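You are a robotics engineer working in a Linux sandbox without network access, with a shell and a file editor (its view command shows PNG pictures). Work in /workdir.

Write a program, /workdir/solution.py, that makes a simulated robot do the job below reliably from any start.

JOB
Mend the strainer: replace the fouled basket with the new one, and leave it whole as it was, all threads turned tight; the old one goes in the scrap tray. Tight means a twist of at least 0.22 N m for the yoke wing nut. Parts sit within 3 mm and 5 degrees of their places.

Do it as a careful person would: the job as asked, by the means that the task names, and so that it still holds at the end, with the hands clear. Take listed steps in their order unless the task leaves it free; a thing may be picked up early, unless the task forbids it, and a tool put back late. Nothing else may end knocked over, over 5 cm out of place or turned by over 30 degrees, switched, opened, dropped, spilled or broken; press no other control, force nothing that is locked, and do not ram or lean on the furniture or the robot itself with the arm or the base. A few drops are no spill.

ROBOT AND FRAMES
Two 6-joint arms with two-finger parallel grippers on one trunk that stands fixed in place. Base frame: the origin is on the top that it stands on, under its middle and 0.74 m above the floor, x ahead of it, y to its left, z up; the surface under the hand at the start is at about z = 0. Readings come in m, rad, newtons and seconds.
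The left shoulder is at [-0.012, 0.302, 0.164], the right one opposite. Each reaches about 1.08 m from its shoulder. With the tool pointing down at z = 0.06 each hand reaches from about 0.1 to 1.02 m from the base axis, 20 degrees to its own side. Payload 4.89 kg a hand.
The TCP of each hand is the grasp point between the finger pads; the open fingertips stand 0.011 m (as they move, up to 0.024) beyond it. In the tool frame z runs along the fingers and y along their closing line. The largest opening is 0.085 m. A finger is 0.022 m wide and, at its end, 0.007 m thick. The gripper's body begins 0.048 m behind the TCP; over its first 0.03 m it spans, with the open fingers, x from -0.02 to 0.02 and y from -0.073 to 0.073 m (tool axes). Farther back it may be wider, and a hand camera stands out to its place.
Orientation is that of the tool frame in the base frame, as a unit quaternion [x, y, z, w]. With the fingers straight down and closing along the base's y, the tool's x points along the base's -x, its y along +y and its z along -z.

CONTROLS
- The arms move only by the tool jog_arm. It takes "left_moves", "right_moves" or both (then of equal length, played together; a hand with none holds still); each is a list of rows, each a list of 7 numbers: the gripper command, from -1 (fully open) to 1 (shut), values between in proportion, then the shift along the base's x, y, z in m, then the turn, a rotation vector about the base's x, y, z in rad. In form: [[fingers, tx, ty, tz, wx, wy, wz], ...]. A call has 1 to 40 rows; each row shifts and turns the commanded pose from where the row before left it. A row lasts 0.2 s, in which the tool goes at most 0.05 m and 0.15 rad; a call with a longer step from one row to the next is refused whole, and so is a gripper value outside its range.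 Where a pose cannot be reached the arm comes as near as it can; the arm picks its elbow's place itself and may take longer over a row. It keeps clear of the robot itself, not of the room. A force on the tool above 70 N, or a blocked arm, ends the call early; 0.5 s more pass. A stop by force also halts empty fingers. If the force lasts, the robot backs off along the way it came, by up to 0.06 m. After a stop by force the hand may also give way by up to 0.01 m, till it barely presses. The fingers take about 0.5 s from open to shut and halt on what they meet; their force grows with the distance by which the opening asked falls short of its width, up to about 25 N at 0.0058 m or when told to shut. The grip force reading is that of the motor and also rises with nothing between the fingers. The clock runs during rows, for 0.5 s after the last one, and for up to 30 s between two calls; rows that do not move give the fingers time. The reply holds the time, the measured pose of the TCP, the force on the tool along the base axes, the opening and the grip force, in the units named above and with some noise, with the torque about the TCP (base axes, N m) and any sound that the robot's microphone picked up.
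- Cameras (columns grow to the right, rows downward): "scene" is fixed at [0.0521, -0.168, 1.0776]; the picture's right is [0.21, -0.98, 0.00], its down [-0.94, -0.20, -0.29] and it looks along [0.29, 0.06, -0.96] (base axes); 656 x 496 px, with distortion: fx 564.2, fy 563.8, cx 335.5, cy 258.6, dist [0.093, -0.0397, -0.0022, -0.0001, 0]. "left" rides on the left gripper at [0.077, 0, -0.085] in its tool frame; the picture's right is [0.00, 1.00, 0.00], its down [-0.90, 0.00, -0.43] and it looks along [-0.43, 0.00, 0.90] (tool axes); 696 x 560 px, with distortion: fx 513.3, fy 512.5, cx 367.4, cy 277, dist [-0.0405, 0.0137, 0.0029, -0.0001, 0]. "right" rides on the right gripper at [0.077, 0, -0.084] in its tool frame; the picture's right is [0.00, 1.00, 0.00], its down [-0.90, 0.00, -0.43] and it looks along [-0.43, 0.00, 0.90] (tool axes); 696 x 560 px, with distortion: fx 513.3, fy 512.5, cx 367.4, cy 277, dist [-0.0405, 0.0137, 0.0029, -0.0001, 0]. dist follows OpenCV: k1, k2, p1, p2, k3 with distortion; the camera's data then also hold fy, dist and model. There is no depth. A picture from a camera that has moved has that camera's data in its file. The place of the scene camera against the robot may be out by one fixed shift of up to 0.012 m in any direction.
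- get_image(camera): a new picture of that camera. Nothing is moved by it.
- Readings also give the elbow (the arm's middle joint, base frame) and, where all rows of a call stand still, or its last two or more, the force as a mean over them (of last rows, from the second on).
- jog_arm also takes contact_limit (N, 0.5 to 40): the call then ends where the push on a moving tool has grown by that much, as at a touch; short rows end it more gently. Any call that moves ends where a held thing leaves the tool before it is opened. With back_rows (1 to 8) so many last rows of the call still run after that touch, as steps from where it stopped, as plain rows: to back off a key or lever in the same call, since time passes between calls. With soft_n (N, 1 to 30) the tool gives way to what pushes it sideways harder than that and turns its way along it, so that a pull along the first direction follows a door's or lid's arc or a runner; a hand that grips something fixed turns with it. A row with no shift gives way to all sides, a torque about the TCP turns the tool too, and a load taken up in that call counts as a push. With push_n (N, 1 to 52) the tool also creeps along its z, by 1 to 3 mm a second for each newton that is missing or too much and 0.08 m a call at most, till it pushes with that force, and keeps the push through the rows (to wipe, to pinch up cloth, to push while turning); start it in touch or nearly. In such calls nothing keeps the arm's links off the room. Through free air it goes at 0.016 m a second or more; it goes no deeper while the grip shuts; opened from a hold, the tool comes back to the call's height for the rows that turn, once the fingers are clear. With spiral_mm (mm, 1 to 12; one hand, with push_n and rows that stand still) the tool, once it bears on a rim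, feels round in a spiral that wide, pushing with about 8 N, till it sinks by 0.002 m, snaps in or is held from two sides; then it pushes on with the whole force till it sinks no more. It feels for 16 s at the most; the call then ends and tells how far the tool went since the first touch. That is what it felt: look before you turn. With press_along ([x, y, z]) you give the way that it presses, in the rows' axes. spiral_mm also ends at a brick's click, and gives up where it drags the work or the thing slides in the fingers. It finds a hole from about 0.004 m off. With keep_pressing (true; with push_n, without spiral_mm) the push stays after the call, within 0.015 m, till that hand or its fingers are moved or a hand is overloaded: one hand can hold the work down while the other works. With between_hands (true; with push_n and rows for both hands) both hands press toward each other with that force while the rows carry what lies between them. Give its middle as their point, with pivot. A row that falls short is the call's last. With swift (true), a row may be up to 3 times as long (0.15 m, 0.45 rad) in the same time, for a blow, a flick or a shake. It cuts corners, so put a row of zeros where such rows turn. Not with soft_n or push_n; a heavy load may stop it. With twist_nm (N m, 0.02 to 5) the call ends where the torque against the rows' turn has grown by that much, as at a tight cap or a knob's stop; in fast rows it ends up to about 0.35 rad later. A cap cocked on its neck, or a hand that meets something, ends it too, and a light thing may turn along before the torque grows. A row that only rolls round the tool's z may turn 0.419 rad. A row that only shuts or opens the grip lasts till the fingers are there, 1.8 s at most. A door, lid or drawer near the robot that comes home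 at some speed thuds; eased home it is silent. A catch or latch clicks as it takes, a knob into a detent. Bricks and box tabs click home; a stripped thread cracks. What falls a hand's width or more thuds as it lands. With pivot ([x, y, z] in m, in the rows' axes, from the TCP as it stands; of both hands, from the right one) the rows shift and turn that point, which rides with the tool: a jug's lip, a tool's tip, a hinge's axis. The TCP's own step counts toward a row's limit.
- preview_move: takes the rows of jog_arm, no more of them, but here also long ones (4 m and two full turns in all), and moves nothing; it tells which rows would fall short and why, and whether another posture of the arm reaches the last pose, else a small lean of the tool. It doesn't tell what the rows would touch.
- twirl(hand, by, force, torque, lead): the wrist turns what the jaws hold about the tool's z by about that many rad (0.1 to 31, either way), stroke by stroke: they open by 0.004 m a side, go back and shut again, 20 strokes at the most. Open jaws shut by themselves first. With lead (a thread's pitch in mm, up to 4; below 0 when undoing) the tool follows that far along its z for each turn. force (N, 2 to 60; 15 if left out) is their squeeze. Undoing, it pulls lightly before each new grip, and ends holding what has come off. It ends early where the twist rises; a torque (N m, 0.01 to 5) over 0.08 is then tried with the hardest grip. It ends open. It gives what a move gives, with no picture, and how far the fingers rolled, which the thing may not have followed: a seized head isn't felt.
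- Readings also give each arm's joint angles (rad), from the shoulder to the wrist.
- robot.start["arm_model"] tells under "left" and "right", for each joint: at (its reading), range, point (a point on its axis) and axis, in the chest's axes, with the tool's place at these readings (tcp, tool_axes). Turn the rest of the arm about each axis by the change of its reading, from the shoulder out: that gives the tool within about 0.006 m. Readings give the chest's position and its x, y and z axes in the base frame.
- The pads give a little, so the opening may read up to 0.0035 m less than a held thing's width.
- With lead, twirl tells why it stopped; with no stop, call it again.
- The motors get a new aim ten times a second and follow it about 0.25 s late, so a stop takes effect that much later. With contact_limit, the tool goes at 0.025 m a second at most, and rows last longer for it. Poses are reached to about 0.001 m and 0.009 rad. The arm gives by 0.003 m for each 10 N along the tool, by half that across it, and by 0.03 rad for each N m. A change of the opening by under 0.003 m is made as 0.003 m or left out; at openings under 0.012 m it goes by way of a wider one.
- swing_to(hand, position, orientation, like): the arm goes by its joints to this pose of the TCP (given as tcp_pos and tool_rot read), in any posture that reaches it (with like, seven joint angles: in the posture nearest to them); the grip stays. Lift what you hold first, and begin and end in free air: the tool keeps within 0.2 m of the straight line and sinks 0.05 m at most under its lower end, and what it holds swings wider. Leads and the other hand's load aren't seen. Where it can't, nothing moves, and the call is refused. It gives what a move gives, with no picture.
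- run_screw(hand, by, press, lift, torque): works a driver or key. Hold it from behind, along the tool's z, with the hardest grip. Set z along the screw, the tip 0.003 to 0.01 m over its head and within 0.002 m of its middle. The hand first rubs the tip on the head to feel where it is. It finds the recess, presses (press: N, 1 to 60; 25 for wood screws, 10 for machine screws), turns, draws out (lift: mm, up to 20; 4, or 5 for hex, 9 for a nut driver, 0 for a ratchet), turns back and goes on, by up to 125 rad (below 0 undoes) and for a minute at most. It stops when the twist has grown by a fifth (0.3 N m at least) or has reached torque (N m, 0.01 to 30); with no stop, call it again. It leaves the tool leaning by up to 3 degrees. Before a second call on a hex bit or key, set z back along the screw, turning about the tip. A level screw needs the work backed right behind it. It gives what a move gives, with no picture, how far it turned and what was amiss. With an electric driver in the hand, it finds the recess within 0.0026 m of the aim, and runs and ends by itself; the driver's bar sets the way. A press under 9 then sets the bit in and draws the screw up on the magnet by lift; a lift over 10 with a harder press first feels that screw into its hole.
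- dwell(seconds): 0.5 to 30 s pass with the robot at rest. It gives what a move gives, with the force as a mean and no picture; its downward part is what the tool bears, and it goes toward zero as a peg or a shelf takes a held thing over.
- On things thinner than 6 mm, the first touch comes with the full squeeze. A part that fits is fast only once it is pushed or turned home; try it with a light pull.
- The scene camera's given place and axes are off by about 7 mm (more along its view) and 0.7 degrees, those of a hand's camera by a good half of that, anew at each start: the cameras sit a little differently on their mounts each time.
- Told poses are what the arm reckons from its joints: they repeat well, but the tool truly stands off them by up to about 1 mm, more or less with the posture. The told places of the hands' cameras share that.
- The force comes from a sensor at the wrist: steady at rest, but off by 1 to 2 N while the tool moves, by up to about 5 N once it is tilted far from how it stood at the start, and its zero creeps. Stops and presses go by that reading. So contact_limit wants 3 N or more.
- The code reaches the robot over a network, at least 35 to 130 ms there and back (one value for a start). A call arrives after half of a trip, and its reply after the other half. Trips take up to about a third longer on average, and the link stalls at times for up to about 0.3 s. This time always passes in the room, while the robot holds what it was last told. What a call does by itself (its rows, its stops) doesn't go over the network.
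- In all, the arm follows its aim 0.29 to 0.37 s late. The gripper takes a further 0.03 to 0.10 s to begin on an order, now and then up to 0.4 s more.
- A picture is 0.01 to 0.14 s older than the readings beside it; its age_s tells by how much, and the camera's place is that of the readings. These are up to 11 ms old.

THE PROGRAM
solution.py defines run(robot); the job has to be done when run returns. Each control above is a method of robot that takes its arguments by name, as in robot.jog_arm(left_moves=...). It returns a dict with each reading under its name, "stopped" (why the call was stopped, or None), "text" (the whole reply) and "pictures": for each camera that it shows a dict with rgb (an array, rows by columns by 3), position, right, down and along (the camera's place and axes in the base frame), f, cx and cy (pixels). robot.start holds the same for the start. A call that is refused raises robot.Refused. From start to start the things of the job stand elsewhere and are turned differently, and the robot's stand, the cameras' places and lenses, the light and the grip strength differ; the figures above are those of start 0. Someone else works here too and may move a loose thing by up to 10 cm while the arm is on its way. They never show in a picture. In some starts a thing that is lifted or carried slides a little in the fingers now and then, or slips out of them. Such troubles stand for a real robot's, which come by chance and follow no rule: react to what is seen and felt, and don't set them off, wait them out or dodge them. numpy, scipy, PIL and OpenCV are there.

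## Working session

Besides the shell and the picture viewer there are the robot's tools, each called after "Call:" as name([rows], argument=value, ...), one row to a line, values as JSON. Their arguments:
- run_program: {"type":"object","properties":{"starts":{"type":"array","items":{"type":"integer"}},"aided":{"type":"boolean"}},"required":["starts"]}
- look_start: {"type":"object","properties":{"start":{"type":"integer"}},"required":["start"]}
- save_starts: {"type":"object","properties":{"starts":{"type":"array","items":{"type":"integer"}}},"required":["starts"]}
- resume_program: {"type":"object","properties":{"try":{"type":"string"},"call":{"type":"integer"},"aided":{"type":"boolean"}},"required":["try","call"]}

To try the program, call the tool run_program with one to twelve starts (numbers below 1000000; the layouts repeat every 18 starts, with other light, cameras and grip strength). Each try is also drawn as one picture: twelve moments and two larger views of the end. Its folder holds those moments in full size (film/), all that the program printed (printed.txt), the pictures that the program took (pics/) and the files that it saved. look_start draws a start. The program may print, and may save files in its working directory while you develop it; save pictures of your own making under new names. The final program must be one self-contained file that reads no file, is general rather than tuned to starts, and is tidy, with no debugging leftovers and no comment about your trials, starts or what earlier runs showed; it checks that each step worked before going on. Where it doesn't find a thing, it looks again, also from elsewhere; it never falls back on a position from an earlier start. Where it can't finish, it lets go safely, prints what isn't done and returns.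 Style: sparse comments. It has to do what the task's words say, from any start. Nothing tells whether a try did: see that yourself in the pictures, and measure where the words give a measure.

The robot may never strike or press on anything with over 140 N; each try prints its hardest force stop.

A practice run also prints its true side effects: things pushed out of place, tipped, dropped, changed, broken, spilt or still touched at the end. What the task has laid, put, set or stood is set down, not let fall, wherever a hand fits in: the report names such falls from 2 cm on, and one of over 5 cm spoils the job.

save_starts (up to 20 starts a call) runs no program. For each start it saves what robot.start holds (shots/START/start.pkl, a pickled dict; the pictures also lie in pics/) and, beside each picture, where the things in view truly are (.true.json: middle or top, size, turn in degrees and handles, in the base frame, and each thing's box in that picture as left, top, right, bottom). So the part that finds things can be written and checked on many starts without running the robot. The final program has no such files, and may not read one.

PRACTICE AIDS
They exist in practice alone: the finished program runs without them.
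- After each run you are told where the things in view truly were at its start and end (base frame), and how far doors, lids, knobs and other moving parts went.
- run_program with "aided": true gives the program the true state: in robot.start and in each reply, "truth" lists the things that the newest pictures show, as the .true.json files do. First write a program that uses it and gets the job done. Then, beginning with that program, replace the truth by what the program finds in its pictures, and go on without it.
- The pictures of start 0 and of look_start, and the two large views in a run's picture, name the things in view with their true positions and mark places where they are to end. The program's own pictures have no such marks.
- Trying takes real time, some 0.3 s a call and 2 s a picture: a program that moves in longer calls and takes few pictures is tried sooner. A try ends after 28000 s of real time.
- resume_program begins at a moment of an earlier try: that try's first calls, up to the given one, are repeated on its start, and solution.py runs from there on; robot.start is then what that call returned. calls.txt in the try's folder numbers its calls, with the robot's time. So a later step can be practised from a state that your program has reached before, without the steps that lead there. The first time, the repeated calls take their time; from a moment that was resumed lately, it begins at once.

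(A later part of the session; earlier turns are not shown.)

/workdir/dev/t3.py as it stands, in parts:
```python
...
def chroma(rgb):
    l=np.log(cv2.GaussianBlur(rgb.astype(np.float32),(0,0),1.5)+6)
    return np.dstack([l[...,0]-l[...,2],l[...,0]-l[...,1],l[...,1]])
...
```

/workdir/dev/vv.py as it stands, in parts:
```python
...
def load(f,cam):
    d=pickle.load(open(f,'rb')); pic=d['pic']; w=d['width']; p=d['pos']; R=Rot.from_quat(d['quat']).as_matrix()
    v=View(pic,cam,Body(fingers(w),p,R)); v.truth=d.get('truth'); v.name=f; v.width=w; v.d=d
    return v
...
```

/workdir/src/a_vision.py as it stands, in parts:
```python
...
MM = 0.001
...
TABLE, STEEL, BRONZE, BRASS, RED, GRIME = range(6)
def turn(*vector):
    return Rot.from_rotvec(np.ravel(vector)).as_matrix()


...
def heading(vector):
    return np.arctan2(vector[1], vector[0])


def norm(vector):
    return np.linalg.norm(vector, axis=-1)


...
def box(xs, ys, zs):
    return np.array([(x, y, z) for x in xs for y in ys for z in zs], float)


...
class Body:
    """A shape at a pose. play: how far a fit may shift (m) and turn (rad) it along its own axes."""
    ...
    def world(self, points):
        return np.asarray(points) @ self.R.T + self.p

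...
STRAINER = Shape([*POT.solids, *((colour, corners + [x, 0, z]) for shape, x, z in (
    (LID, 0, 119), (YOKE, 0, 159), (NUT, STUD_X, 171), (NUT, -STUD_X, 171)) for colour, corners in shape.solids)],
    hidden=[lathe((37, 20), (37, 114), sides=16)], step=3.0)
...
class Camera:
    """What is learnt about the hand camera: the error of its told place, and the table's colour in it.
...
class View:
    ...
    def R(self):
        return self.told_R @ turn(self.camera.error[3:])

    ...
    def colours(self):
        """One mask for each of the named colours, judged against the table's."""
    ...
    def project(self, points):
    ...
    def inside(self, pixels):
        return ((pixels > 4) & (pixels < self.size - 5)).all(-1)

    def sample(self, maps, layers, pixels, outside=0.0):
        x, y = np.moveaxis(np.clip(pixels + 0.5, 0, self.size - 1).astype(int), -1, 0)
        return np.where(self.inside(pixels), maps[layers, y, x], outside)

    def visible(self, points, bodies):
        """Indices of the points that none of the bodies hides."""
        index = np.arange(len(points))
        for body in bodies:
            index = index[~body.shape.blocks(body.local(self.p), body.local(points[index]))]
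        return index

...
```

View /workdir/pics/a.png

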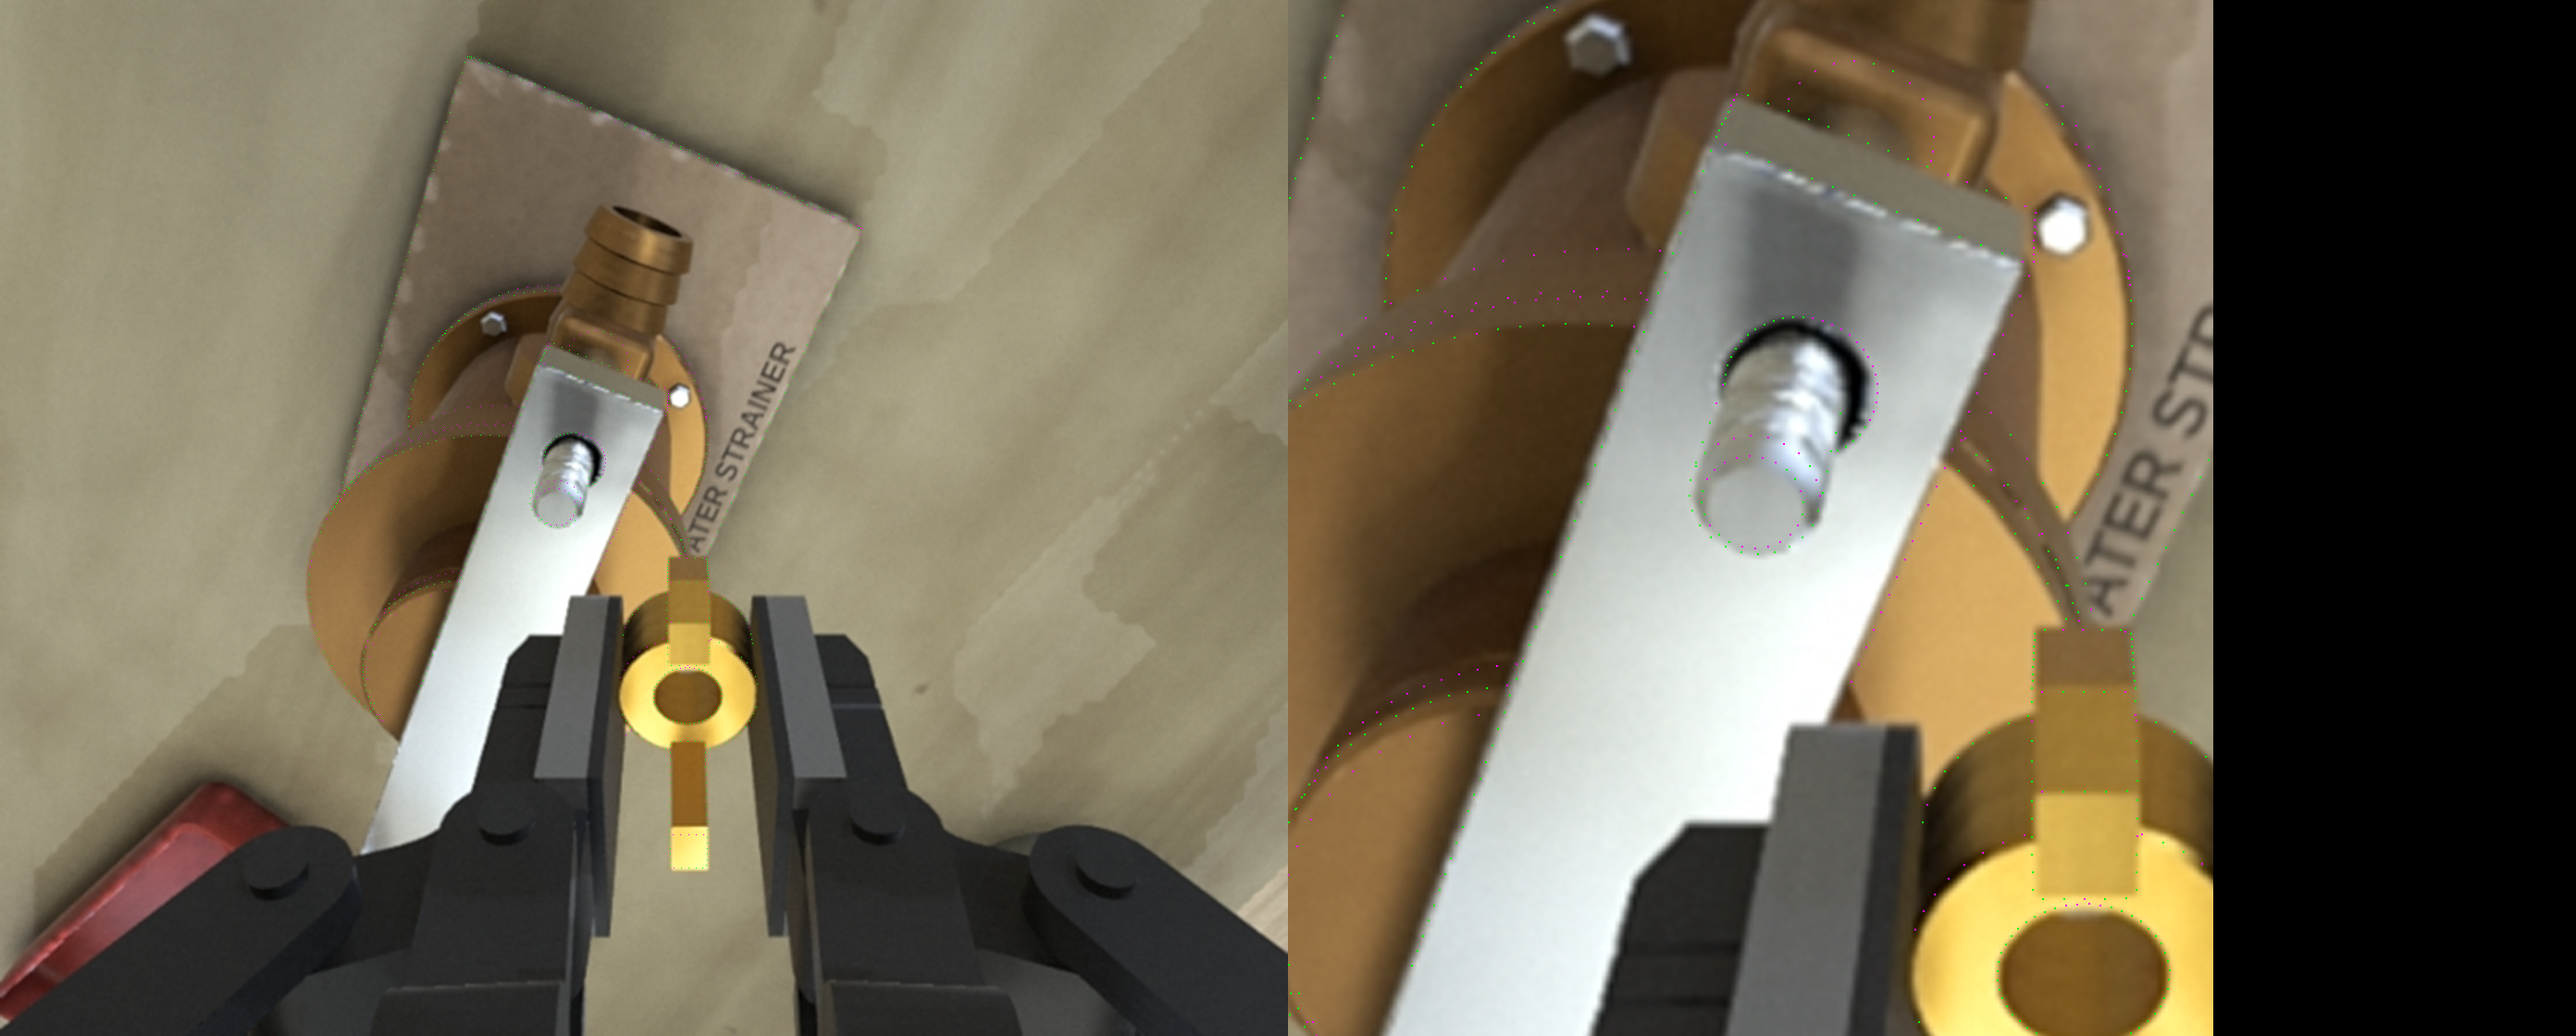

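```bash
cd /workdir && awk '/== step 2/,/== step 3/' runs/017_start22/log.txt | grep -v ">> \|look" | cut -c1-150 | sed -n 1,22p; awk '/^   399 /,/== step 12/' runs/017_start22/log.txt | grep -v ">> \|look" | cut -c1-150 | sed -n 1,28p; awk '/== step 11/,/^   288/' runs/017_start22/log.txt | grep -v ">> \|look" | cut -c1-150
```

```text
[  34.3 c16] == step 2 remove wing nut
   18 t43.1 n36 g-0.3 d[ 15.  -38.2  -7.7] w[   0.1   -0.  -251.6]  -> p[ 303.  -182.6  233. ] F[0.  0.5 0.2] M-0.02 w56.0 j6 1.86  
[  43.1 c19]   pot [ 297.2 -124.5    0. ] y-85.6 t0.0 s0.61/505  | err [ 1.2 -0.5 -0. ] a-1 tilt0 studs [('[-0.3  0.2]', 0.44), ('[0. 0.]', 0.0)]
[  43.1 c19]   see wing nut True [ 301.3 -182.3  171. ] y-85.5 t0.0 s0.49/620  | err [ 0.3 -1.3 -0.5] a-1 tilt0
   20 t44.4 n2 g-0.3 d[-0.4 -0.  -0.3] w[-0. -0.  0.]  -> p[ 303.  -182.5  233. ] F[0.2 0.4 0.1] M-0.02 w56.0 j6 1.86  
   21 t47.0 n9 g-0.3 d[  0.    0.  -35.3] w[0. 0. 0.] [('contact_limit', 5)] -> p[ 302.5 -182.8  198.3] F[0.4 0.2 0.5] M-0.01 w56.0 j6 1.86  
[  47.0 c22]   pot [ 296.8 -124.2    0. ] y-85.3 t0.0 s0.52/481  | err [ 0.8 -0.2 -0. ] a-0 tilt0 studs [('[-0.1  0. ]', 0.41), ('[0. 0.]', 0.0)]
[  47.0 c22]   see wing nut True [ 301.5 -181.9  171. ] y-85.5 t0.0 s0.45/778  | err [ 0.5 -0.9 -0.5] a-1 tilt0
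   23 t48.3 n2 g-0.3 d[-0.1  0.4  0. ] w[-0. -0. -0.]  -> p[ 302.4 -182.8  198.3] F[ 0.  -0.1  0.2] M-0.01 w56.0 j6 1.86  
   24 t49.6 n1 g1.0 d[0. 0. 0.] w[0. 0. 0.]  -> p[ 301.3 -182.8  198.6] F[-2.7 -0.3  1.3] M0.01 w17.9 j6 1.86  
   25 t52.1 n8 g1.0 d[0.  0.  0.6] w[  0.   0. 180.] [('twist_nm', 1.2)] -> p[ 301.1 -181.   199.1] F[-5.1  5.8  1. ] M-0.05 w17.9 j6 -1.28  
   26 t56.6 n11 g1.0 d[ 0.   0.  -0.4] w[   0.    0. -180.]  -> p[ 301.1 -182.5  197.6] F[-4.7 -0.3  0.8] M-0.01 w17.9 j6 1.86  
   27 t59.2 n8 g1.0 d[0.  0.  0.6] w[  0.   0. 180.] [('twist_nm', 1.2)] -> p[ 301.  -181.3  198.4] F[-4.9  5.1 -0.3] M-0.05 w17.9 j6 -1.28  
   28 t63.7 n11 g1.0 d[ 0.  0. -0.] w[   0.    0. -180.]  -> p[ 301.4 -182.5  198.9] F[-2.3 -0.1  0.1] M-0.01 w17.9 j6 1.86  
   29 t66.1 n8 g1.0 d[0.  0.  0.6] w[  0.   0. 180.] [('twist_nm', 1.2)] -> p[ 301.1 -181.1  199.6] F[-5.5  5.8  0.4] M-0.05 w17.9 j6 -1.28  
   30 t70.5 n11 g1.0 d[ 0.  0. -0.] w[   0.    0. -180.]  -> p[ 301.2 -182.4  199.2] F[-1.7 -0.2  0.3] M0.00 w17.9 j6 1.86  
   31 t72.8 n8 g1.0 d[0.  0.  0.6] w[  0.   0. 180.] [('twist_nm', 1.2)] -> p[ 301.3 -181.4  199.9] F[-6.3  6.6  0. ] M-0.04 w17.9 j6 -1.28  
   32 t77.2 n11 g1.0 d[ 0.  0. -0.] w[   0.    0. -180.]  -> p[ 301.3 -182.4  200.4] F[-2.2 -0.1  0.4] M0.02 w17.9 j6 1.86  
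   33 t79.5 n8 g1.0 d[0.  0.  0.6] w[  0.   0. 180.] [('twist_nm', 1.2)] -> p[ 301.4 -181.2  201.1] F[-5.8  6.3  0.1] M-0.04 w17.9 j6 -1.28  
   34 t83.9 n11 g1.0 d[ 0.  0. -0.] w[   0.    0. -180.]  -> p[ 301.2 -182.7  201.5] F[-2.1  0.1  0.3] M-0.01 w17.9 j6 1.87  
   35 t86.2 n8 g1.0 d[0.  0.  0.6] w[  0.   0. 180.] [('twist_nm', 1.2)] -> p[ 301.1 -181.2  202.2] F[-4.8  7.   0.2] M-0.05 w17.9 j6 -1.28  
   36 t90.6 n11 g1.0 d[ 0.  0. -0.] w[   0.    0. -180.]  -> p[ 301.4 -182.6  201.9] F[-1.9 -0.1  0.5] M0.02 w17.9 j6 1.86  
   399 t679.9 n4 g1.0 d[  0.    0.  -15.9] w[0. 0. 0.] [('contact_limit', 4.0)] -> p[ 301.  -180.5  204.5] F[0.4 0.7 0.5] M-0.01 w17.9 j6 -1.62 stoppe
   400 t681.4 n1 g-0.3 d[0. 0. 0.] w[0. 0. 0.]  -> p[ 301.  -181.6  204.4] F[0.  1.1 0. ] M-0.01 w56.0 j6 -1.62  
   401 t682.6 n2 g-0.3 d[ 0.   0.  39.8] w[0. 0. 0.]  -> p[ 300.9 -181.5  244.3] F[ 0.3  0.4 -0.4] M-0.03 w56.0 j6 -1.62  
[ 682.6 c402]   pot [ 297.6 -124.7    0. ] y-85.3 t0.0 s0.52/1660  | err [ 1.6 -1.7 -0. ] a-0 tilt0 studs [('[0. 0.]', 0.0), ('[-0.3  0. ]', 0.41)]
[ 682.6 c402]   see wing nut True [ 301.8 -182.2  179. ] y117.4 t0.0 s0.49/652  | err [ 0.8 -1.2  0.5] a-1 tilt0
   404 t683.9 n2 g-0.3 d[ 0.7 -0.8 -3.9] w[2.5 1.3 1. ]  -> p[ 302.3 -181.8  240.5] F[0.  0.1 0. ] M-0.03 w55.7 j6 -1.67  
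[ 683.9 c405]   pot [ 297.5 -124.5    0. ] y-85.3 t0.0 s0.55/1655  | err [ 1.5 -1.5 -0. ] a-0 tilt0 studs [('[0. 0.]', 0.0), ('[-0.2  0. ]', 0.43)]
[ 683.9 c405]   see wing nut True [ 301.7 -182.   179. ] y117.4 t0.0 s0.49/637  | err [ 0.7 -1.   0.5] a-1 tilt0
   406 t685.2 n2 g-0.3 d[-0.1  0.2 -0. ] w[0. 0. 0.]  -> p[ 302.3 -181.8  240.4] F[ 0.2  0.1 -0.1] M-0.02 w55.7 j6 -1.67  
   407 t687.7 n9 g-0.3 d[  0.   0. -35.] w[0. 0. 0.] [('contact_limit', 5)] -> p[ 302.1 -181.8  205.1] F[ 0.1  0.4 -0.3] M-0.01 w55.7 j6 -1.67  
[ 687.7 c408]   pot [ 297.4 -124.1    0. ] y-85.3 t0.0 s0.54/1690  | err [ 1.4 -1.1 -0. ] a-0 tilt0 studs [('[0. 0.]', 0.0), ('[0. 0.]', 0.0)]
[ 687.7 c408]   see wing nut True [ 301.6 -181.9  179. ] y117.3 t0.0 s0.59/826  | err [ 0.6 -0.9  0.5] a-1 tilt0
   409 t689.0 n2 g-0.3 d[-0.2  0.1 -0. ] w[ 0.  0. -0.]  -> p[ 302.1 -181.7  205.2] F[ 0.4  0.3 -0.4] M-0.02 w55.7 j6 -1.67  
   410 t690.2 n1 g1.0 d[0. 0. 0.] w[0. 0. 0.]  -> p[ 301.7 -182.   205.4] F[-1.1 -0.5  0.6] M-0.01 w17.9 j6 -1.67  
   411 t692.7 n9 g1.0 d[ 0.   0.  -1.6] w[   0.    0. -180.] [('twist_nm', 0.15)] -> p[ 301.2 -181.2  204.9] F[-4.  -1.3  3.1] M0.02 w17.9 j6 1.46  
   412 t693.9 n2 g1.0 d[0. 0. 5.] w[0. 0. 0.] [('contact_limit', 5)] -> p[ 301.2 -181.2  205. ] F[-0.1  0.7  0.1] M0.00 w17.9 j6 1.46 stopped in row 2
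   413 t694.9 n1 g1.0 d[ 0.   0.  -1.3] w[0. 0. 0.]  -> p[ 301.2 -181.3  205. ] F[-1.   3.7  2.5] M0.01 w17.9 j6 1.46  
   414 t699.4 n11 g1.0 d[0.  0.  1.1] w[  0.   0. 180.]  -> p[ 301.5 -181.6  204.7] F[ 0.2  0.3 -0.2] M-0.03 w17.9 j6 -1.68  
   415 t701.8 n8 g1.0 d[ 0.   0.  -0.6] w[   0.    0. -180.] [('twist_nm', 0.15)] -> p[ 301.3 -181.7  204. ] F[ 0.2  0.4 -0.5] M0.02 w17.9 j6 1.47  
   416 t705.9 n11 g1.0 d[0. 0. 0.] w[  0.   0. 180.]  -> p[ 301.3 -181.5  204. ] F[0.6 0.2 0.2] M-0.02 w17.9 j6 -1.68  
   417 t708.3 n8 g1.0 d[ 0.   0.  -0.6] w[   0.    0. -180.] [('twist_nm', 0.15)] -> p[ 301.4 -182.   203.5] F[-0.2 -0.1  0.1] M0.02 w17.9 j6 1.46  
   418 t712.2 n11 g1.0 d[0. 0. 0.] w[  0.   0. 180.]  -> p[ 301.4 -181.7  203.5] F[0.7 0.7 0.3] M-0.01 w17.9 j6 -1.67  
   419 t714.6 n8 g1.0 d[ 0.   0.  -0.6] w[   0.    0. -180.] [('twist_nm', 0.15)] -> p[ 301.4 -181.7  202.7] F[ 0.1  0.  -0.2] M0.02 w17.9 j6 1.46  
   420 t718.7 n11 g1.0 d[0. 0. 0.] w[  0.   0. 180.]  -> p[ 301.4 -181.7  202.4] F[-0.7 -0.7  0.1] M-0.03 w17.9 j6 -1.68  
   421 t721.5 n8 g1.0 d[ 0.   0.  -0.6] w[   0.    0. -180.] [('twist_nm', 0.15)] -> p[ 301.2 -181.7  201.9] F[ 0.3  0.2 -0.2] M0.04 w17.9 j6 1.46  
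   422 t725.6 n11 g1.0 d[0. 0. 0.] w[  0.   0. 180.]  -> p[ 301.1 -181.6  201.8] F[0.2 0.5 0.4] M0.01 w17.9 j6 -1.67  
   423 t728.0 n8 g1.0 d[ 0.   0.  -0.6] w[   0.    0. -180.] [('twist_nm', 0.15)] -> p[ 301.4 -182.   201.1] F[-0.6  0.4  2.2] M0.03 w17.9 j6 1.46  
   424 t732.1 n11 g1.0 d[0. 0. 0.] w[  0.   0. 180.]  -> p[ 301.6 -182.   200.9] F[-0.3  0.1  0. ] M-0.01 w17.9 j6 -1.68  
[ 532.3 c272] == step 11 install wing nut
   273 t535.4 n11 g-0.3 d[123.6  80.   18.2] w[  0.   -0.1 -73.9]  -> p[415.9  13.9 249.8] F[ 0.1 -0.2 -0.7] M-0.01 w56.8 j6 0.10  
[ 535.4 c274]   see wing nut True [415.   13.7   0. ] y30.2 t0.0 s0.53/347  | err [ 1.  -0.3 -0.5] a0 tilt0
   276 t537.5 n6 g-0.3 d[  -0.4   -0.3 -188.4] w[-0.   0.  -0.4]  -> p[415.3  13.4  61.6] F[ 0.5  0.  -0.3] M-0.01 w56.3 j6 0.11  
[ 537.5 c277]   see wing nut True [415.  14.   0.] y30.2 t0.0 s0.50/704  | err [ 1.   0.  -0.5] a0 tilt0
   278 t538.7 n2 g-0.3 d[-0.1  0.4 -0.1] w[-0.  -0.  -0.2]  -> p[414.9  14.4  61.9] F[ 0.6 -0.2  0.2] M-0.01 w56.8 j6 0.11  
   279 t541.3 n9 g-0.3 d[  0.    0.  -35.2] w[0. 0. 0.] [('contact_limit', 5)] -> p[415.4  14.1  26.8] F[0.4 0.7 0.1] M-0.02 w56.8 j6 0.11  
[ 541.3 c280]   see wing nut True [415.1  13.8   0. ] y30.1 t0.0 s0.58/818  | err [ 1.1 -0.2 -0.5] a0 tilt0
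   281 t542.5 n2 g-0.3 d[ 0.2 -0.2  0. ] w[-0.  -0.  -0.2]  -> p[415.6  13.9  26.1] F[ 0.1  0.5 -0.4] M-0.02 w56.8 j6 0.12  
   282 t543.9 n1 g1.0 d[0. 0. 0.] w[0. 0. 0.]  -> p[415.6  13.9  26. ] F[ 0.2  0.2 -0.2] M-0.02 w17.9 j6 0.12  
   283 t545.0 n2 g1.0 d[0.  0.  7.7] w[0. 0. 0.] [('contact_limit', 6)] -> p[415.4  13.7  34. ] F[ 0.4  0.  -0.8] M-0.03 w17.9 j6 0.12  
   285 t549.6 n19 g1.0 d[-137.1 -194.1  200.1] w[-0.  -0.  87.2]  -> p[ 278.6 -180.6  234.2] F[ 0.4  0.3 -0.4] M-0.01 w17.9 j6 -1.64  
[ 549.6 c286]   held [ 278.1 -180.1  207.1] y117.4 t0.5 s0.65/764 rel [-0.7  0.1 27.1] [ 0.1 -0.6 -0.1]  | err [ 0.2  0.8 -1.4] a-1 tilt0
[ 549.6 c286]   pot [ 297.4 -124.5    0. ] y-85.6 t0.0 s0.46/1875  | err [ 1.4 -1.5 -0. ] a-1 tilt0 studs [('[-0.3  0.3]', 0.47), ('[0. 0.]', 0.0)]
   287 t551.5 n5 g1.0 d[ 23.8  -2.1 -15.1] w[-0.5 -0.2 -0.6]  -> p[ 302.  -182.7  219. ] F[ 0.5  0.2 -0.3] M0.00 w17.9 j6 -1.66  
   288 t552.8 n4 g1.0 d[  0.   0. -16.] w[0. 0. 0.] [('contact_limit', 4.0)] -> p[ 302.1 -182.4  213.3] F[-0.4  0.9 -0.2] M0.00 w17.9 j6 -1.66 stopped
```

```bash
cd /workdir && rm src/zz_extra.py; cat dev/t4.py; cat dev/lay.py | head -40; ls runs/013_start34 runs/011_start2; python3 -c "
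import pickle
L=pickle.load(open('dev/layouts.pkl','rb')); print(type(L), len(L)); k=list(L)[0] if isinstance(L,dict) else 0; print(L[k])" | cut -c1-1500
```

```text
from vv import *
ds=sorted(glob.glob('/workdir/runs/01[123]_start*'))[int(sys.argv[1])::2]
for d in ds:
    cam=Camera(); vs=[load(f,cam) for f in sorted(glob.glob(d+'/v*.pkl'))]; T=truths(vs)
    cam.table=np.median(np.vstack([v.chroma[:380].reshape(-1,2) for v in vs[:2]]),0)
    line=d[-7:]
    for name,shape in (('strainer pot',STRAINER),('scrap tray',TRAY),('new basket',BASKET)):
        line+=' | '
        for v in vs[:2]:
            t0=time.time()
            b=search(v,Body(shape,[*v.p[:2],0],play=(.01,.01,.003,0,0,.2)),0.38,PI/2)
            e=norm(b.p[:2]-T[name]['centre'][:2])*1000; a=np.degrees(wrap(b.yaw-np.radians(T[name]['yaw']),PI))
            line+=f' [{b.score:.2f} {b.seen:4.0f} e{e:3.0f} a{a:3.0f} {time.time()-t0:.1f}s]'
    print(line,flush=True)
import json,glob,numpy as np,pickle
L={}
for s in range(18):
    T={}
    for f in glob.glob(f'/workdir/shots/{s}/pics/*.true.json'):
        t=json.load(open(f)); t=t if isinstance(t,list) else t['things']
        for x in t:
            if 'centre' in x: T[x['name']]=x
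    for d in glob.glob('/workdir/runs/01[123]_start*'):
        if int(d.split('start')[1])%18==s:
            for f in glob.glob(d+'/v*.pkl'):
                for x in pickle.load(open(f,'rb'))['truth']:
                    if 'centre' in x: T[x['name']]=x
    L[s]=T
    p=T['strainer pot']; c=np.array(p['centre'][:2]); y=np.radians(p['yaw']); B=np.array([.06,-.42])
    st=[c+k*.058*np.array([np.cos(y),np.sin(y)]) for k in(1,-1)]
    def pol(q): q=np.array(q[:2])-B; return f'{np.hypot(*q):.3f}@{np.degrees(np.arctan2(q[1],q[0])):4.0f}'
    g=lambda n:(T[n]['centre'][:2],T[n]['yaw']) if n in T else None
    b=T.get('new basket')
    print(s,'pot',c,p['yaw'],'studs',[pol(q) for q in st],'pole %.2f'%min(np.hypot(*q) for q in st),'| basket',g('new basket'),b and pol(b['centre']),b and '%.2f'%np.hypot(*(c-b['centre'][:2])),'| tray',g('scrap tray'),'| leaf',g('leaflet'))
pickle.dump(L,open('layouts.pkl','wb'))
runs/011_start2:
calls.txt
film
film.png
pics
printed.txt
solution.py
v01_survey.pkl
v02_survey.pkl
v03_pot.pkl
v04_pot.pkl
v05_pot.pkl

runs/013_start34:
calls.txt
film
film.png
pics
printed.txt
solution.py
v01_survey.pkl
v02_survey.pkl
v03_pot.pkl
v04_pot.pkl
v05_pot.pkl
<class 'dict'> 18
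{'strainer pot': {'name': 'strainer pot', 'centre': [0.425, -0.201, 0.094], 'size': [0.2, 0.13, 0.188], 'yaw': -85.0, 'tilt': 0, 'foot_top_z': [0.0, 0.188], 'box': [-6, -20, 257, 153]}, 'new basket': {'name': 'new basket', 'centre': [0.276, -0.208, 0.061], 'size': [0.058, 0.058, 0.121], 'yaw': -121.0, 'tilt': 0, 'foot_top_z': [0.0, 0.121]}, 'strainer lid': {'name': 'strainer lid', 'centre': [0.425, -0.201, 0.139], 'size': [0.088, 0.088, 0.04], 'yaw': -85.0, 'tilt': 0, 'foot_top_z': [0.119, 0.159], 'box': [0, 12, 133, 146]}, 'clamp yoke': {'name': 'clamp yoke', 'centre': [0.425, -0.201, 0.165], 'size': [0.144, 0.022, 0.012], 'yaw': -85.0, 'tilt': 0, 'foot_top_z': [0.159, 0.171], 'box': [-5, 57, 154, 110]}, 'yoke wing nut': {'name': 'yoke wing nut', 'centre': [0.43, -0.259, 0.183], 'size': [0.042, 0.018, 0.023], 'yaw': -85.0, 'tilt': 0, 'foot_top_z': [0.171, 0.194]}, 'leaflet': {'name': 'leaflet', 'centre': [0.648, -0.175, 0.133], 'size': [0.42, 0.193, 0.265], 'yaw': -89.0, 'tilt': 0, 'foot_top_z': [0.0, 0.265], 'box': [-6, 200, 401, 523]}}
```

```bash
cd /workdir/dev && cat > t10.py <<'E'
import pickle,numpy as np,cv2,sys
L=pickle.load(open('layouts.pkl','rb'))
S=380
def px(p): return (int((0.42-p[1])*S),int((0.78-p[0])*S))
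def rect(im,c,size,yaw,col):
    a=np.radians(yaw); R=np.array([[np.cos(a),-np.sin(a)],[np.sin(a),np.cos(a)]])
    cv2.polylines(im,[np.array([px(np.array(c[:2])+R@(np.array(size[:2])/2*s)) for s in((1,1),(1,-1),(-1,-1),(-1,1))])],True,col,1)
def base(s,bare=None):
    im=np.full((int(.85*S),int(1.25*S),3),255,np.uint8)
    if bare is not None:
        g=np.stack(np.meshgrid(np.arange(0.0, 0.6, 0.005), np.arange(-0.8, 0.4, 0.005)), -1)
        for p in g[bare]: x,y=px(p); im[y:y+2,x:x+2]=(200,255,200)
    for n,t in L[s%18].items():
        if n in('strainer pot','new basket','scrap tray','leaflet','acetone bottle'): rect(im,t['centre'],t['size'],t['yaw'],{'scrap tray':(0,0,255),'leaflet':(150,150,150),'new basket':(255,0,0)}.get(n,(0,100,150)))
    cv2.circle(im,px((.06,-.42)),int(.075*S),(0,0,0)); cv2.circle(im,px((.06,-.42)),int(.26*S),(200,200,200)); cv2.circle(im,px((0,0)),int(.04*S),(0,0,0)); cv2.putText(im,str(s),(5,20),0,.6,(0,0,0))
    return im
if __name__=='__main__':
    B={16:pickle.load(open('../runs/017_start34/state02.pk','rb'))['bare'],4:pickle.load(open('../runs/017_start22/state02.pk','rb'))['bare']}
    ims=[base(s,B.get(s)) for s in range(18)]+[base(0)*0]*2
    cv2.imwrite('../pics/a.png',np.vstack([np.hstack(ims[i:i+4]) for i in range(0,20,4)]))
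E
python3 t10.py
```

```text
(no output)
```

View /workdir/pics/a.png

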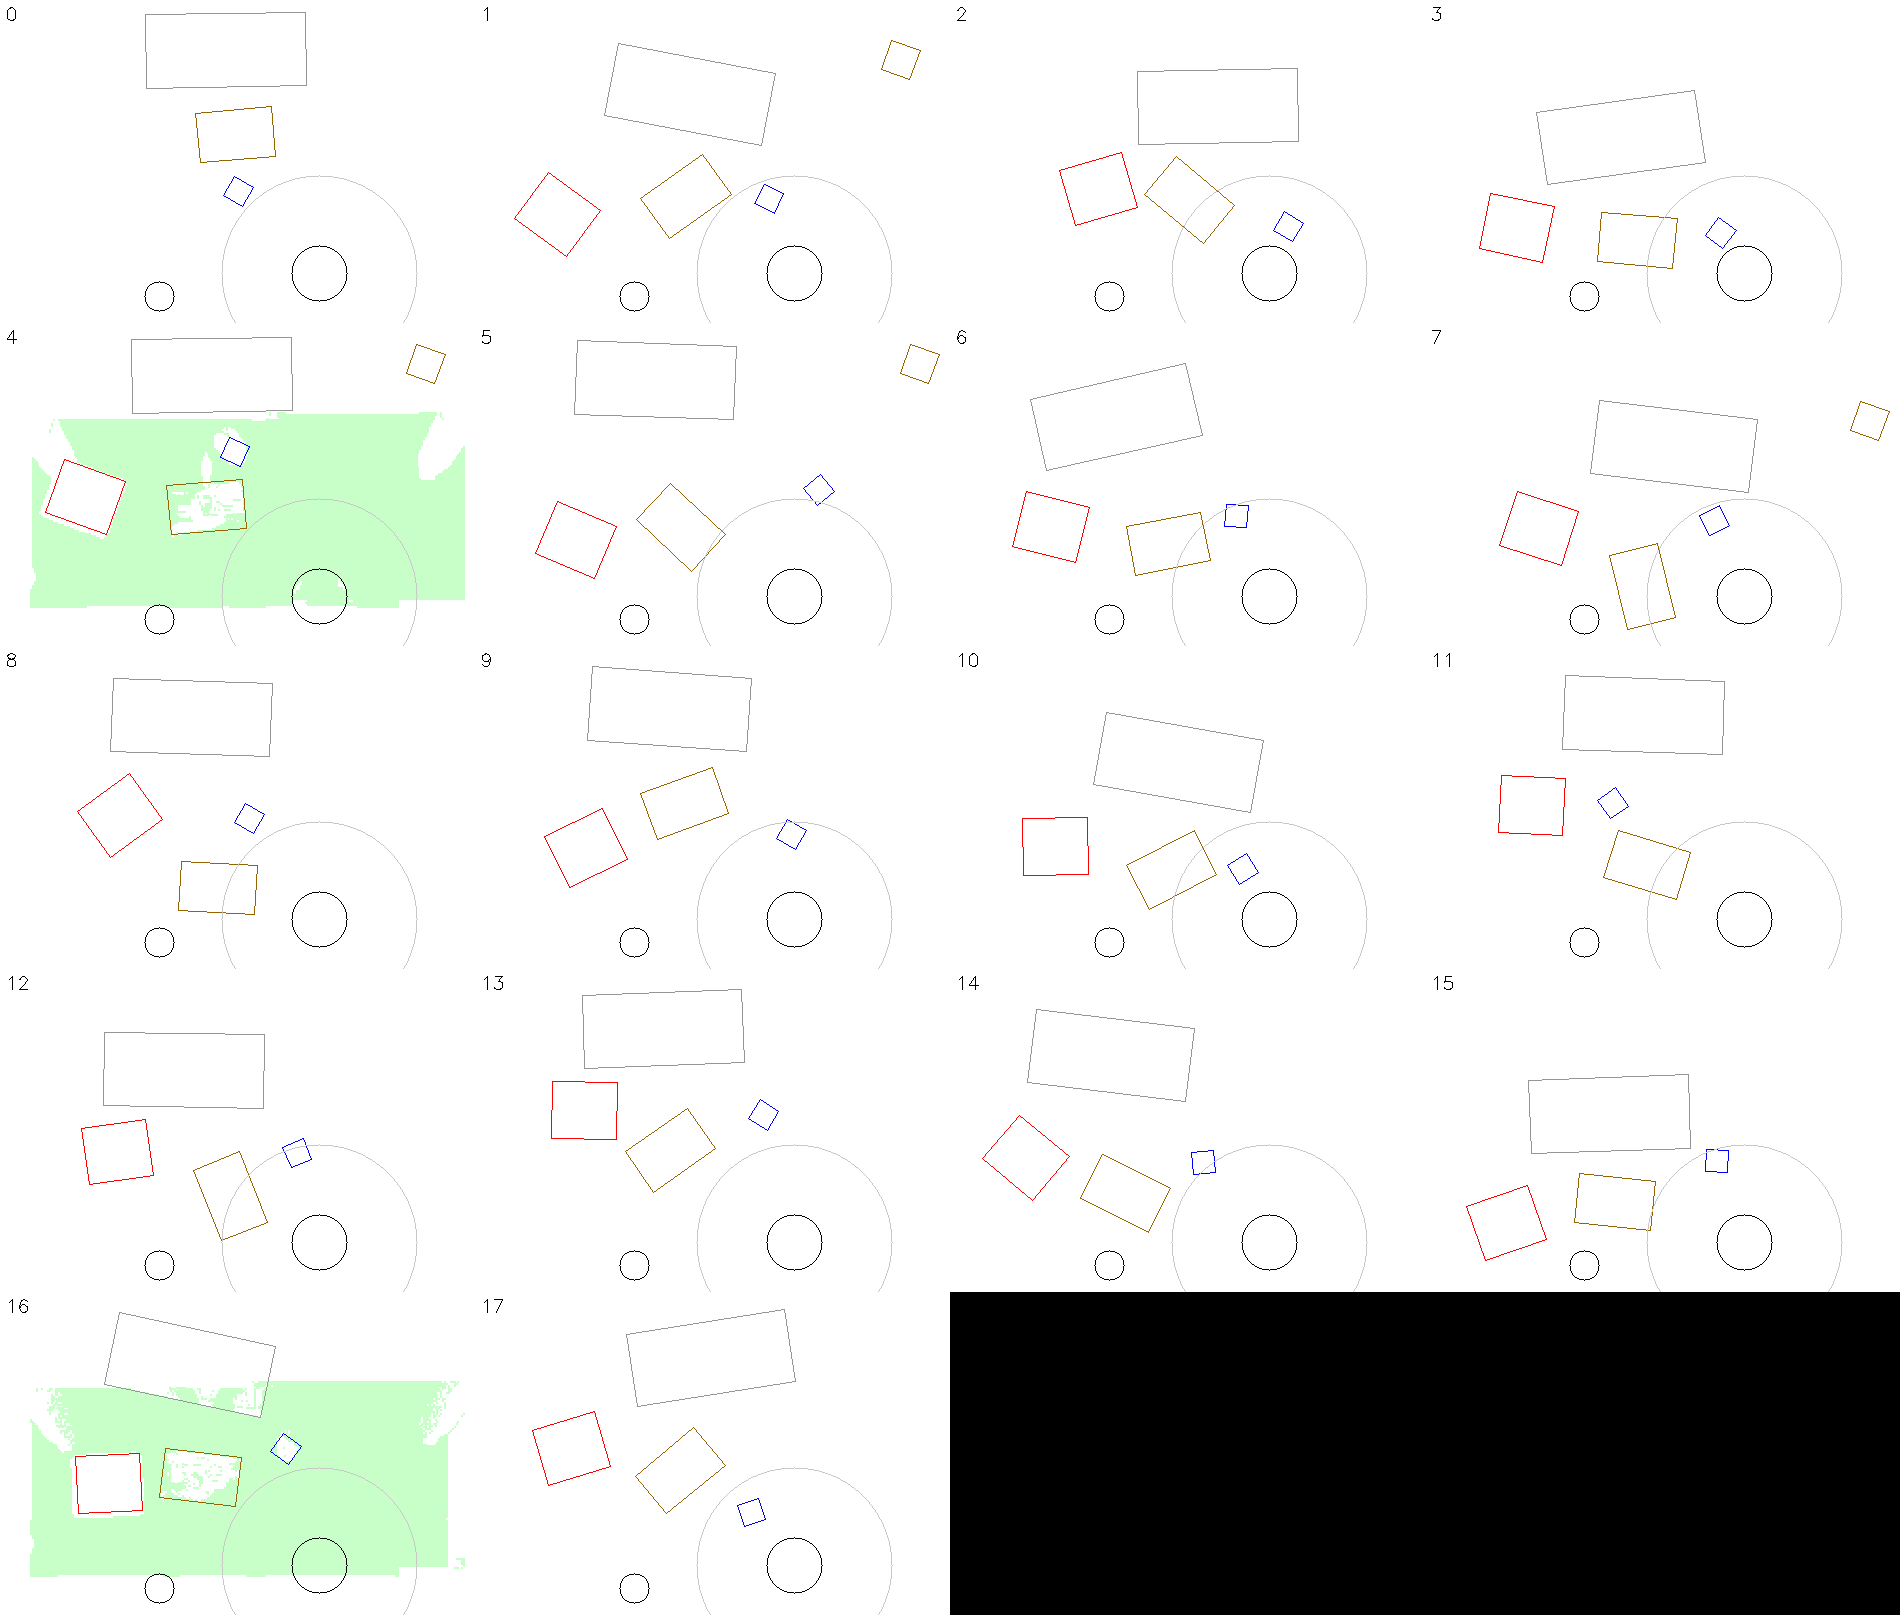

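```bash
cd /workdir/dev && cat > t11.py <<'E'
from vv import *
import t10
ims=[]
grid=np.stack(np.meshgrid(np.arange(0.0, 0.6, 0.005), np.arange(-0.8, 0.4, 0.005), [0]), -1)[:, :, 0]
for d in sorted(glob.glob('/workdir/runs/01[123]_start*'),key=lambda d:int(d.split('start')[1])%18)+['/workdir/runs/017_start22','/workdir/runs/017_start34']:
    cam=Camera(); vs=[load(f,cam) for f in sorted(glob.glob(d+'/v*.pkl'))[:2+('017' in d)]]
    cam.table=np.median(vs[0].chroma[:373].reshape(-1,2),0)
    known=np.zeros(grid.shape[:2],bool); blocked=known.copy()
    for v in vs:
        edge=np.hypot(*(g[...,0] for g in v.gradient))>8
        clutter=cv2.blur((edge|~v.colours[TABLE]).astype(np.float32),(13,13))>0.35
        hand=np.zeros(known.size,bool); hand[v.visible(grid.reshape(-1,3),[v.hand])]=True
        px=v.project(grid); seen=(cv2.erode(hand.reshape(known.shape).astype(np.uint8),np.ones((5,5)))>0)&v.inside(px)
        known|=seen; blocked|=seen&(v.sample(clutter[None],0,px)>0)
    ims.append(t10.base(int(d.split('start')[1]),known&~blocked))
ims+=[ims[0]*0]*(20-len(ims))
cv2.imwrite('../pics/a.png',np.vstack([np.hstack(ims[i:i+4]) for i in range(0,20,4)]))
E
python3 t11.py
```

```text
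(no output)
```

View /workdir/pics/a.png

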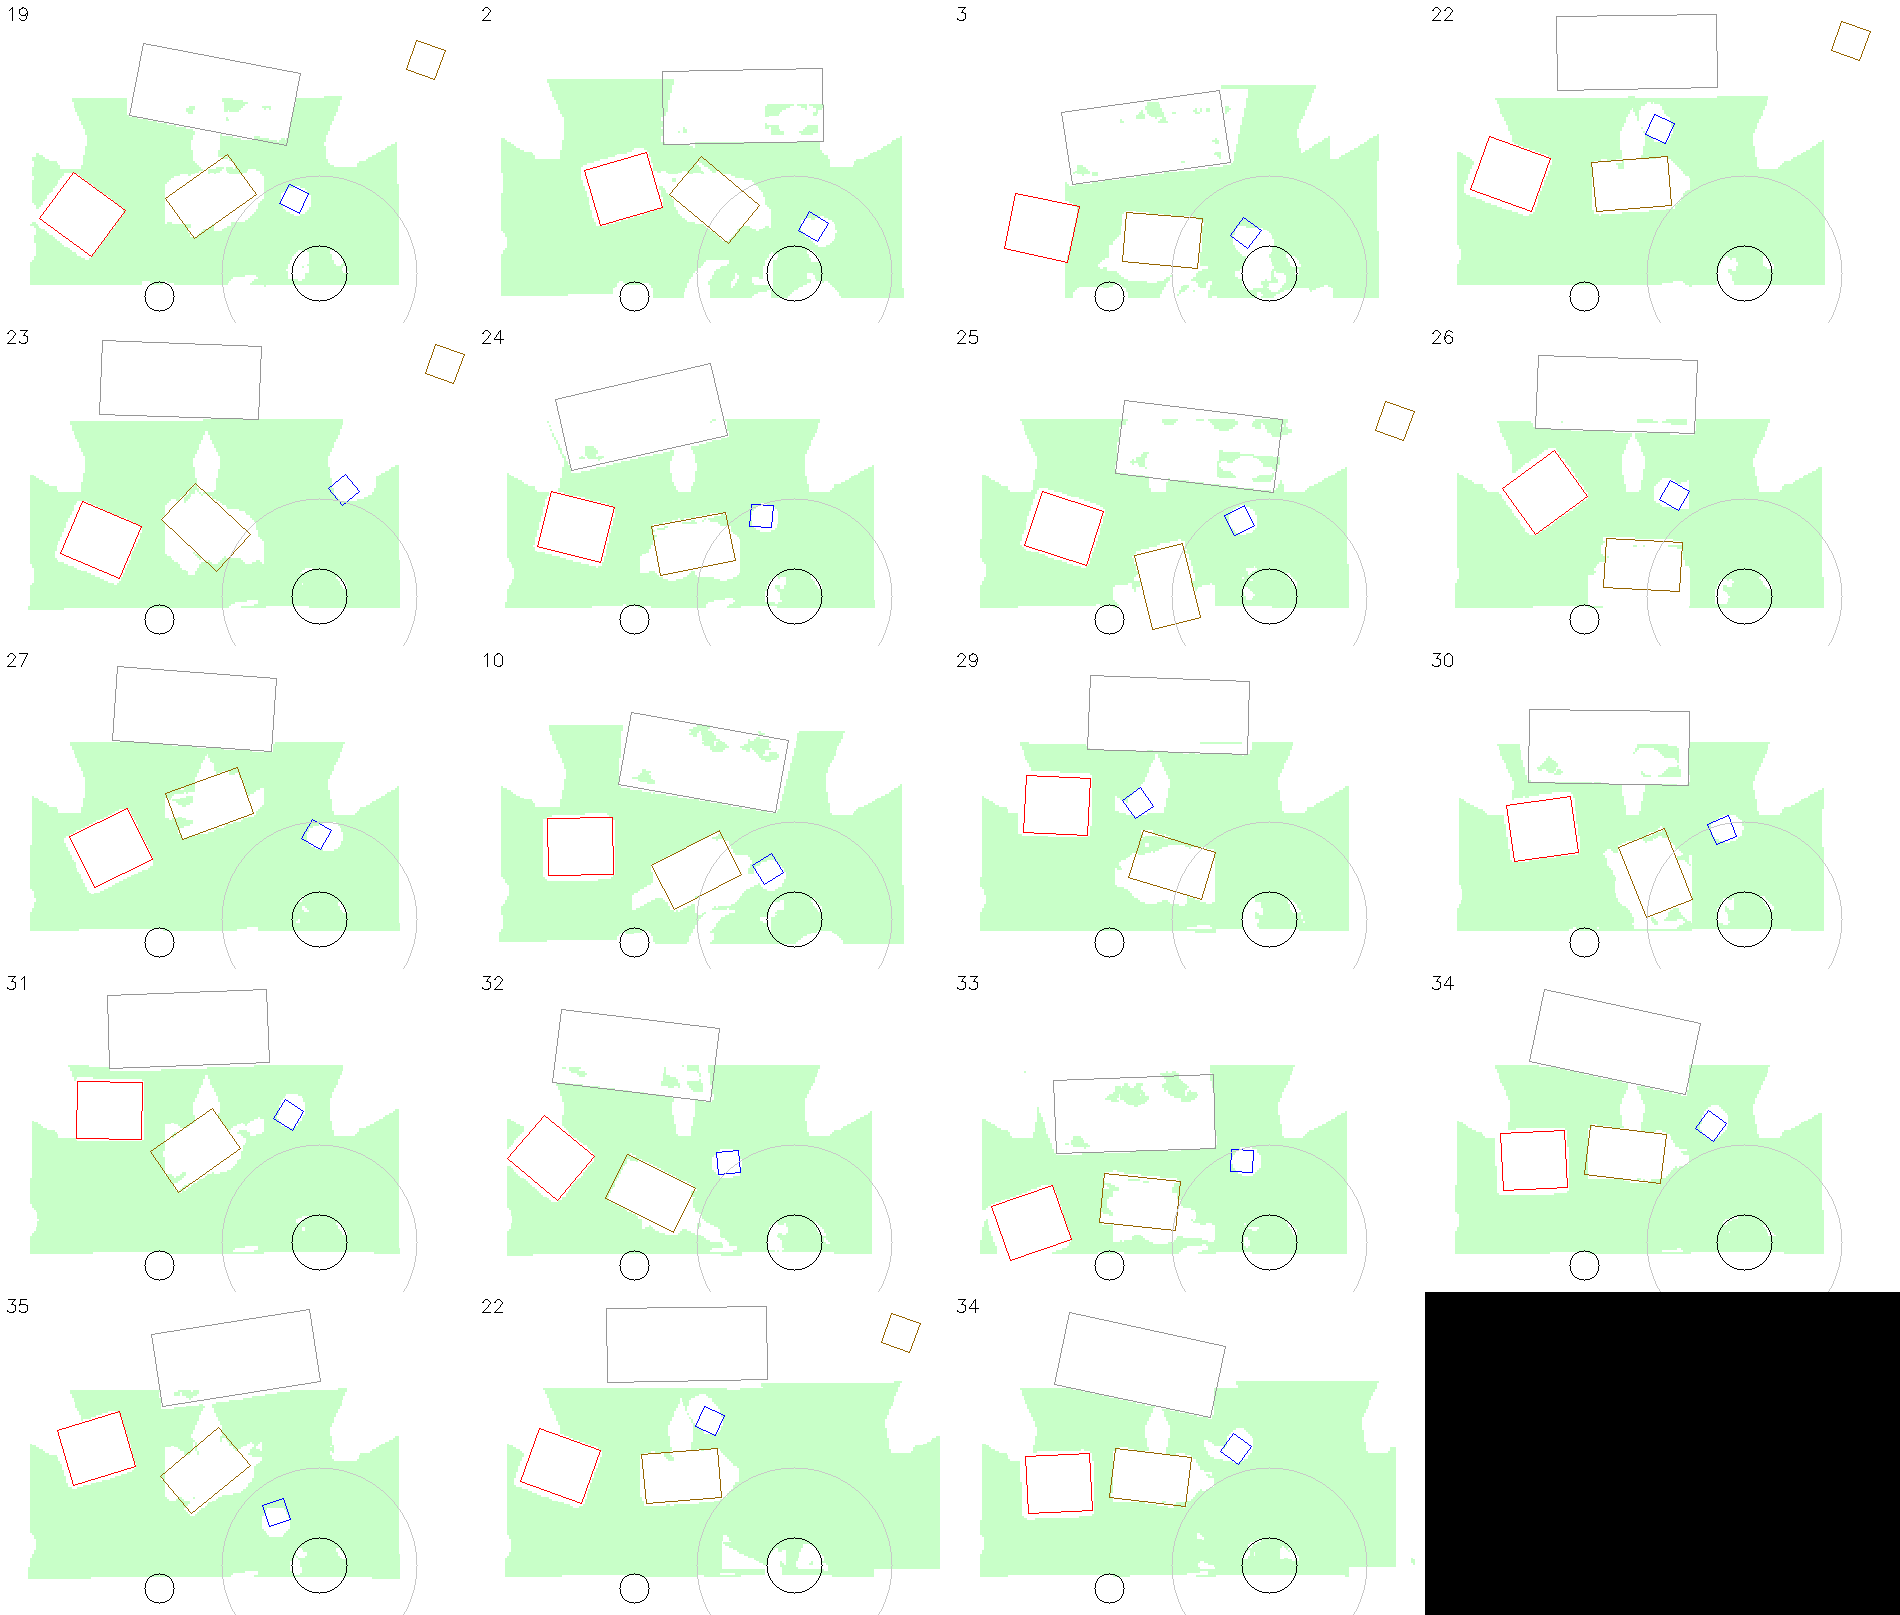

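```bash
cd /workdir/dev && cat > t12.py <<'E'
from vv import *
L=pickle.load(open('layouts.pkl','rb')); B=np.array([.06,-.42])
for s,T in L.items():
    p=T['strainer pot']; b=Body(STRAINER,[*p['centre'][:2],0],turn(0,0,np.radians(p['yaw'])))
    pts=b.world(np.vstack([STRAINER.corners,box((-85,85),(-13,13),(45,110))*MM]))
    rho=norm(pts[:,:2]-B); gap=np.hypot(rho-0.158,pts[:,2]-0.163)-0.06; i=gap.argmin()
    n=T.get('new basket'); q=np.array(n['centre'][:2])-B
    print(s,'pot gap %.0f'%(gap[i]*1000),'az %.0f z%.0f'%(np.degrees(heading(pts[i,:2]-B)),pts[i,2]*1000),'basket rho %.3f az %.0f'%(norm(q),np.degrees(heading(q))), 'j1 start', [round(pickle.load(open(f,'rb'))['right_joint angles'][0],2) for f in glob.glob(f'/workdir/shots/{s}/start.pkl')])
E
python3 t12.py
```

```text
0 pot gap 166 az 31 z131 basket rho 0.303 az 44 j1 start [-0.37]
1 pot gap 91 az 55 z132 basket rho 0.208 az 19 j1 start [-0.4]
2 pot gap -7 az 47 z181 basket rho 0.133 az -23 j1 start [0.01]
3 pot gap 5 az 69 z181 basket rho 0.124 az 30 j1 start [0.01]
4 pot gap 103 az 42 z110 basket rho 0.440 az 30 j1 start [-0.12]
5 pot gap 57 az 61 z181 basket rho 0.289 az -13 j1 start [-0.47]
6 pot gap 22 az 54 z159 basket rho 0.229 az 22 j1 start [-0.48]
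7 pot gap 14 az 85 z132 basket rho 0.215 az 21 j1 start [-0.75]
8 pot gap -11 az 70 z159 basket rho 0.323 az 35 j1 start [0.01]
9 pot gap 160 az 43 z131 basket rho 0.225 az 2 j1 start [-0.02]
10 pot gap 24 az 51 z159 basket rho 0.150 az 27 j1 start [-0.26]
11 pot gap 2 az 57 z181 basket rho 0.461 az 48 j1 start [-0.14]
12 pot gap -13 az 73 z159 basket rho 0.242 az 14 j1 start [0.25]
13 pot gap 147 az 54 z132 basket rho 0.345 az 13 j1 start [-0.13]
14 pot gap 104 az 71 z110 basket rho 0.272 az 39 j1 start [0.35]
15 pot gap 64 az 70 z181 basket rho 0.225 az 18 j1 start [-0.05]
16 pot gap 100 az 48 z110 basket rho 0.318 az 16 j1 start [0.02]
17 pot gap 131 az 51 z132 basket rho 0.180 az 39 j1 start [-0.29]
```

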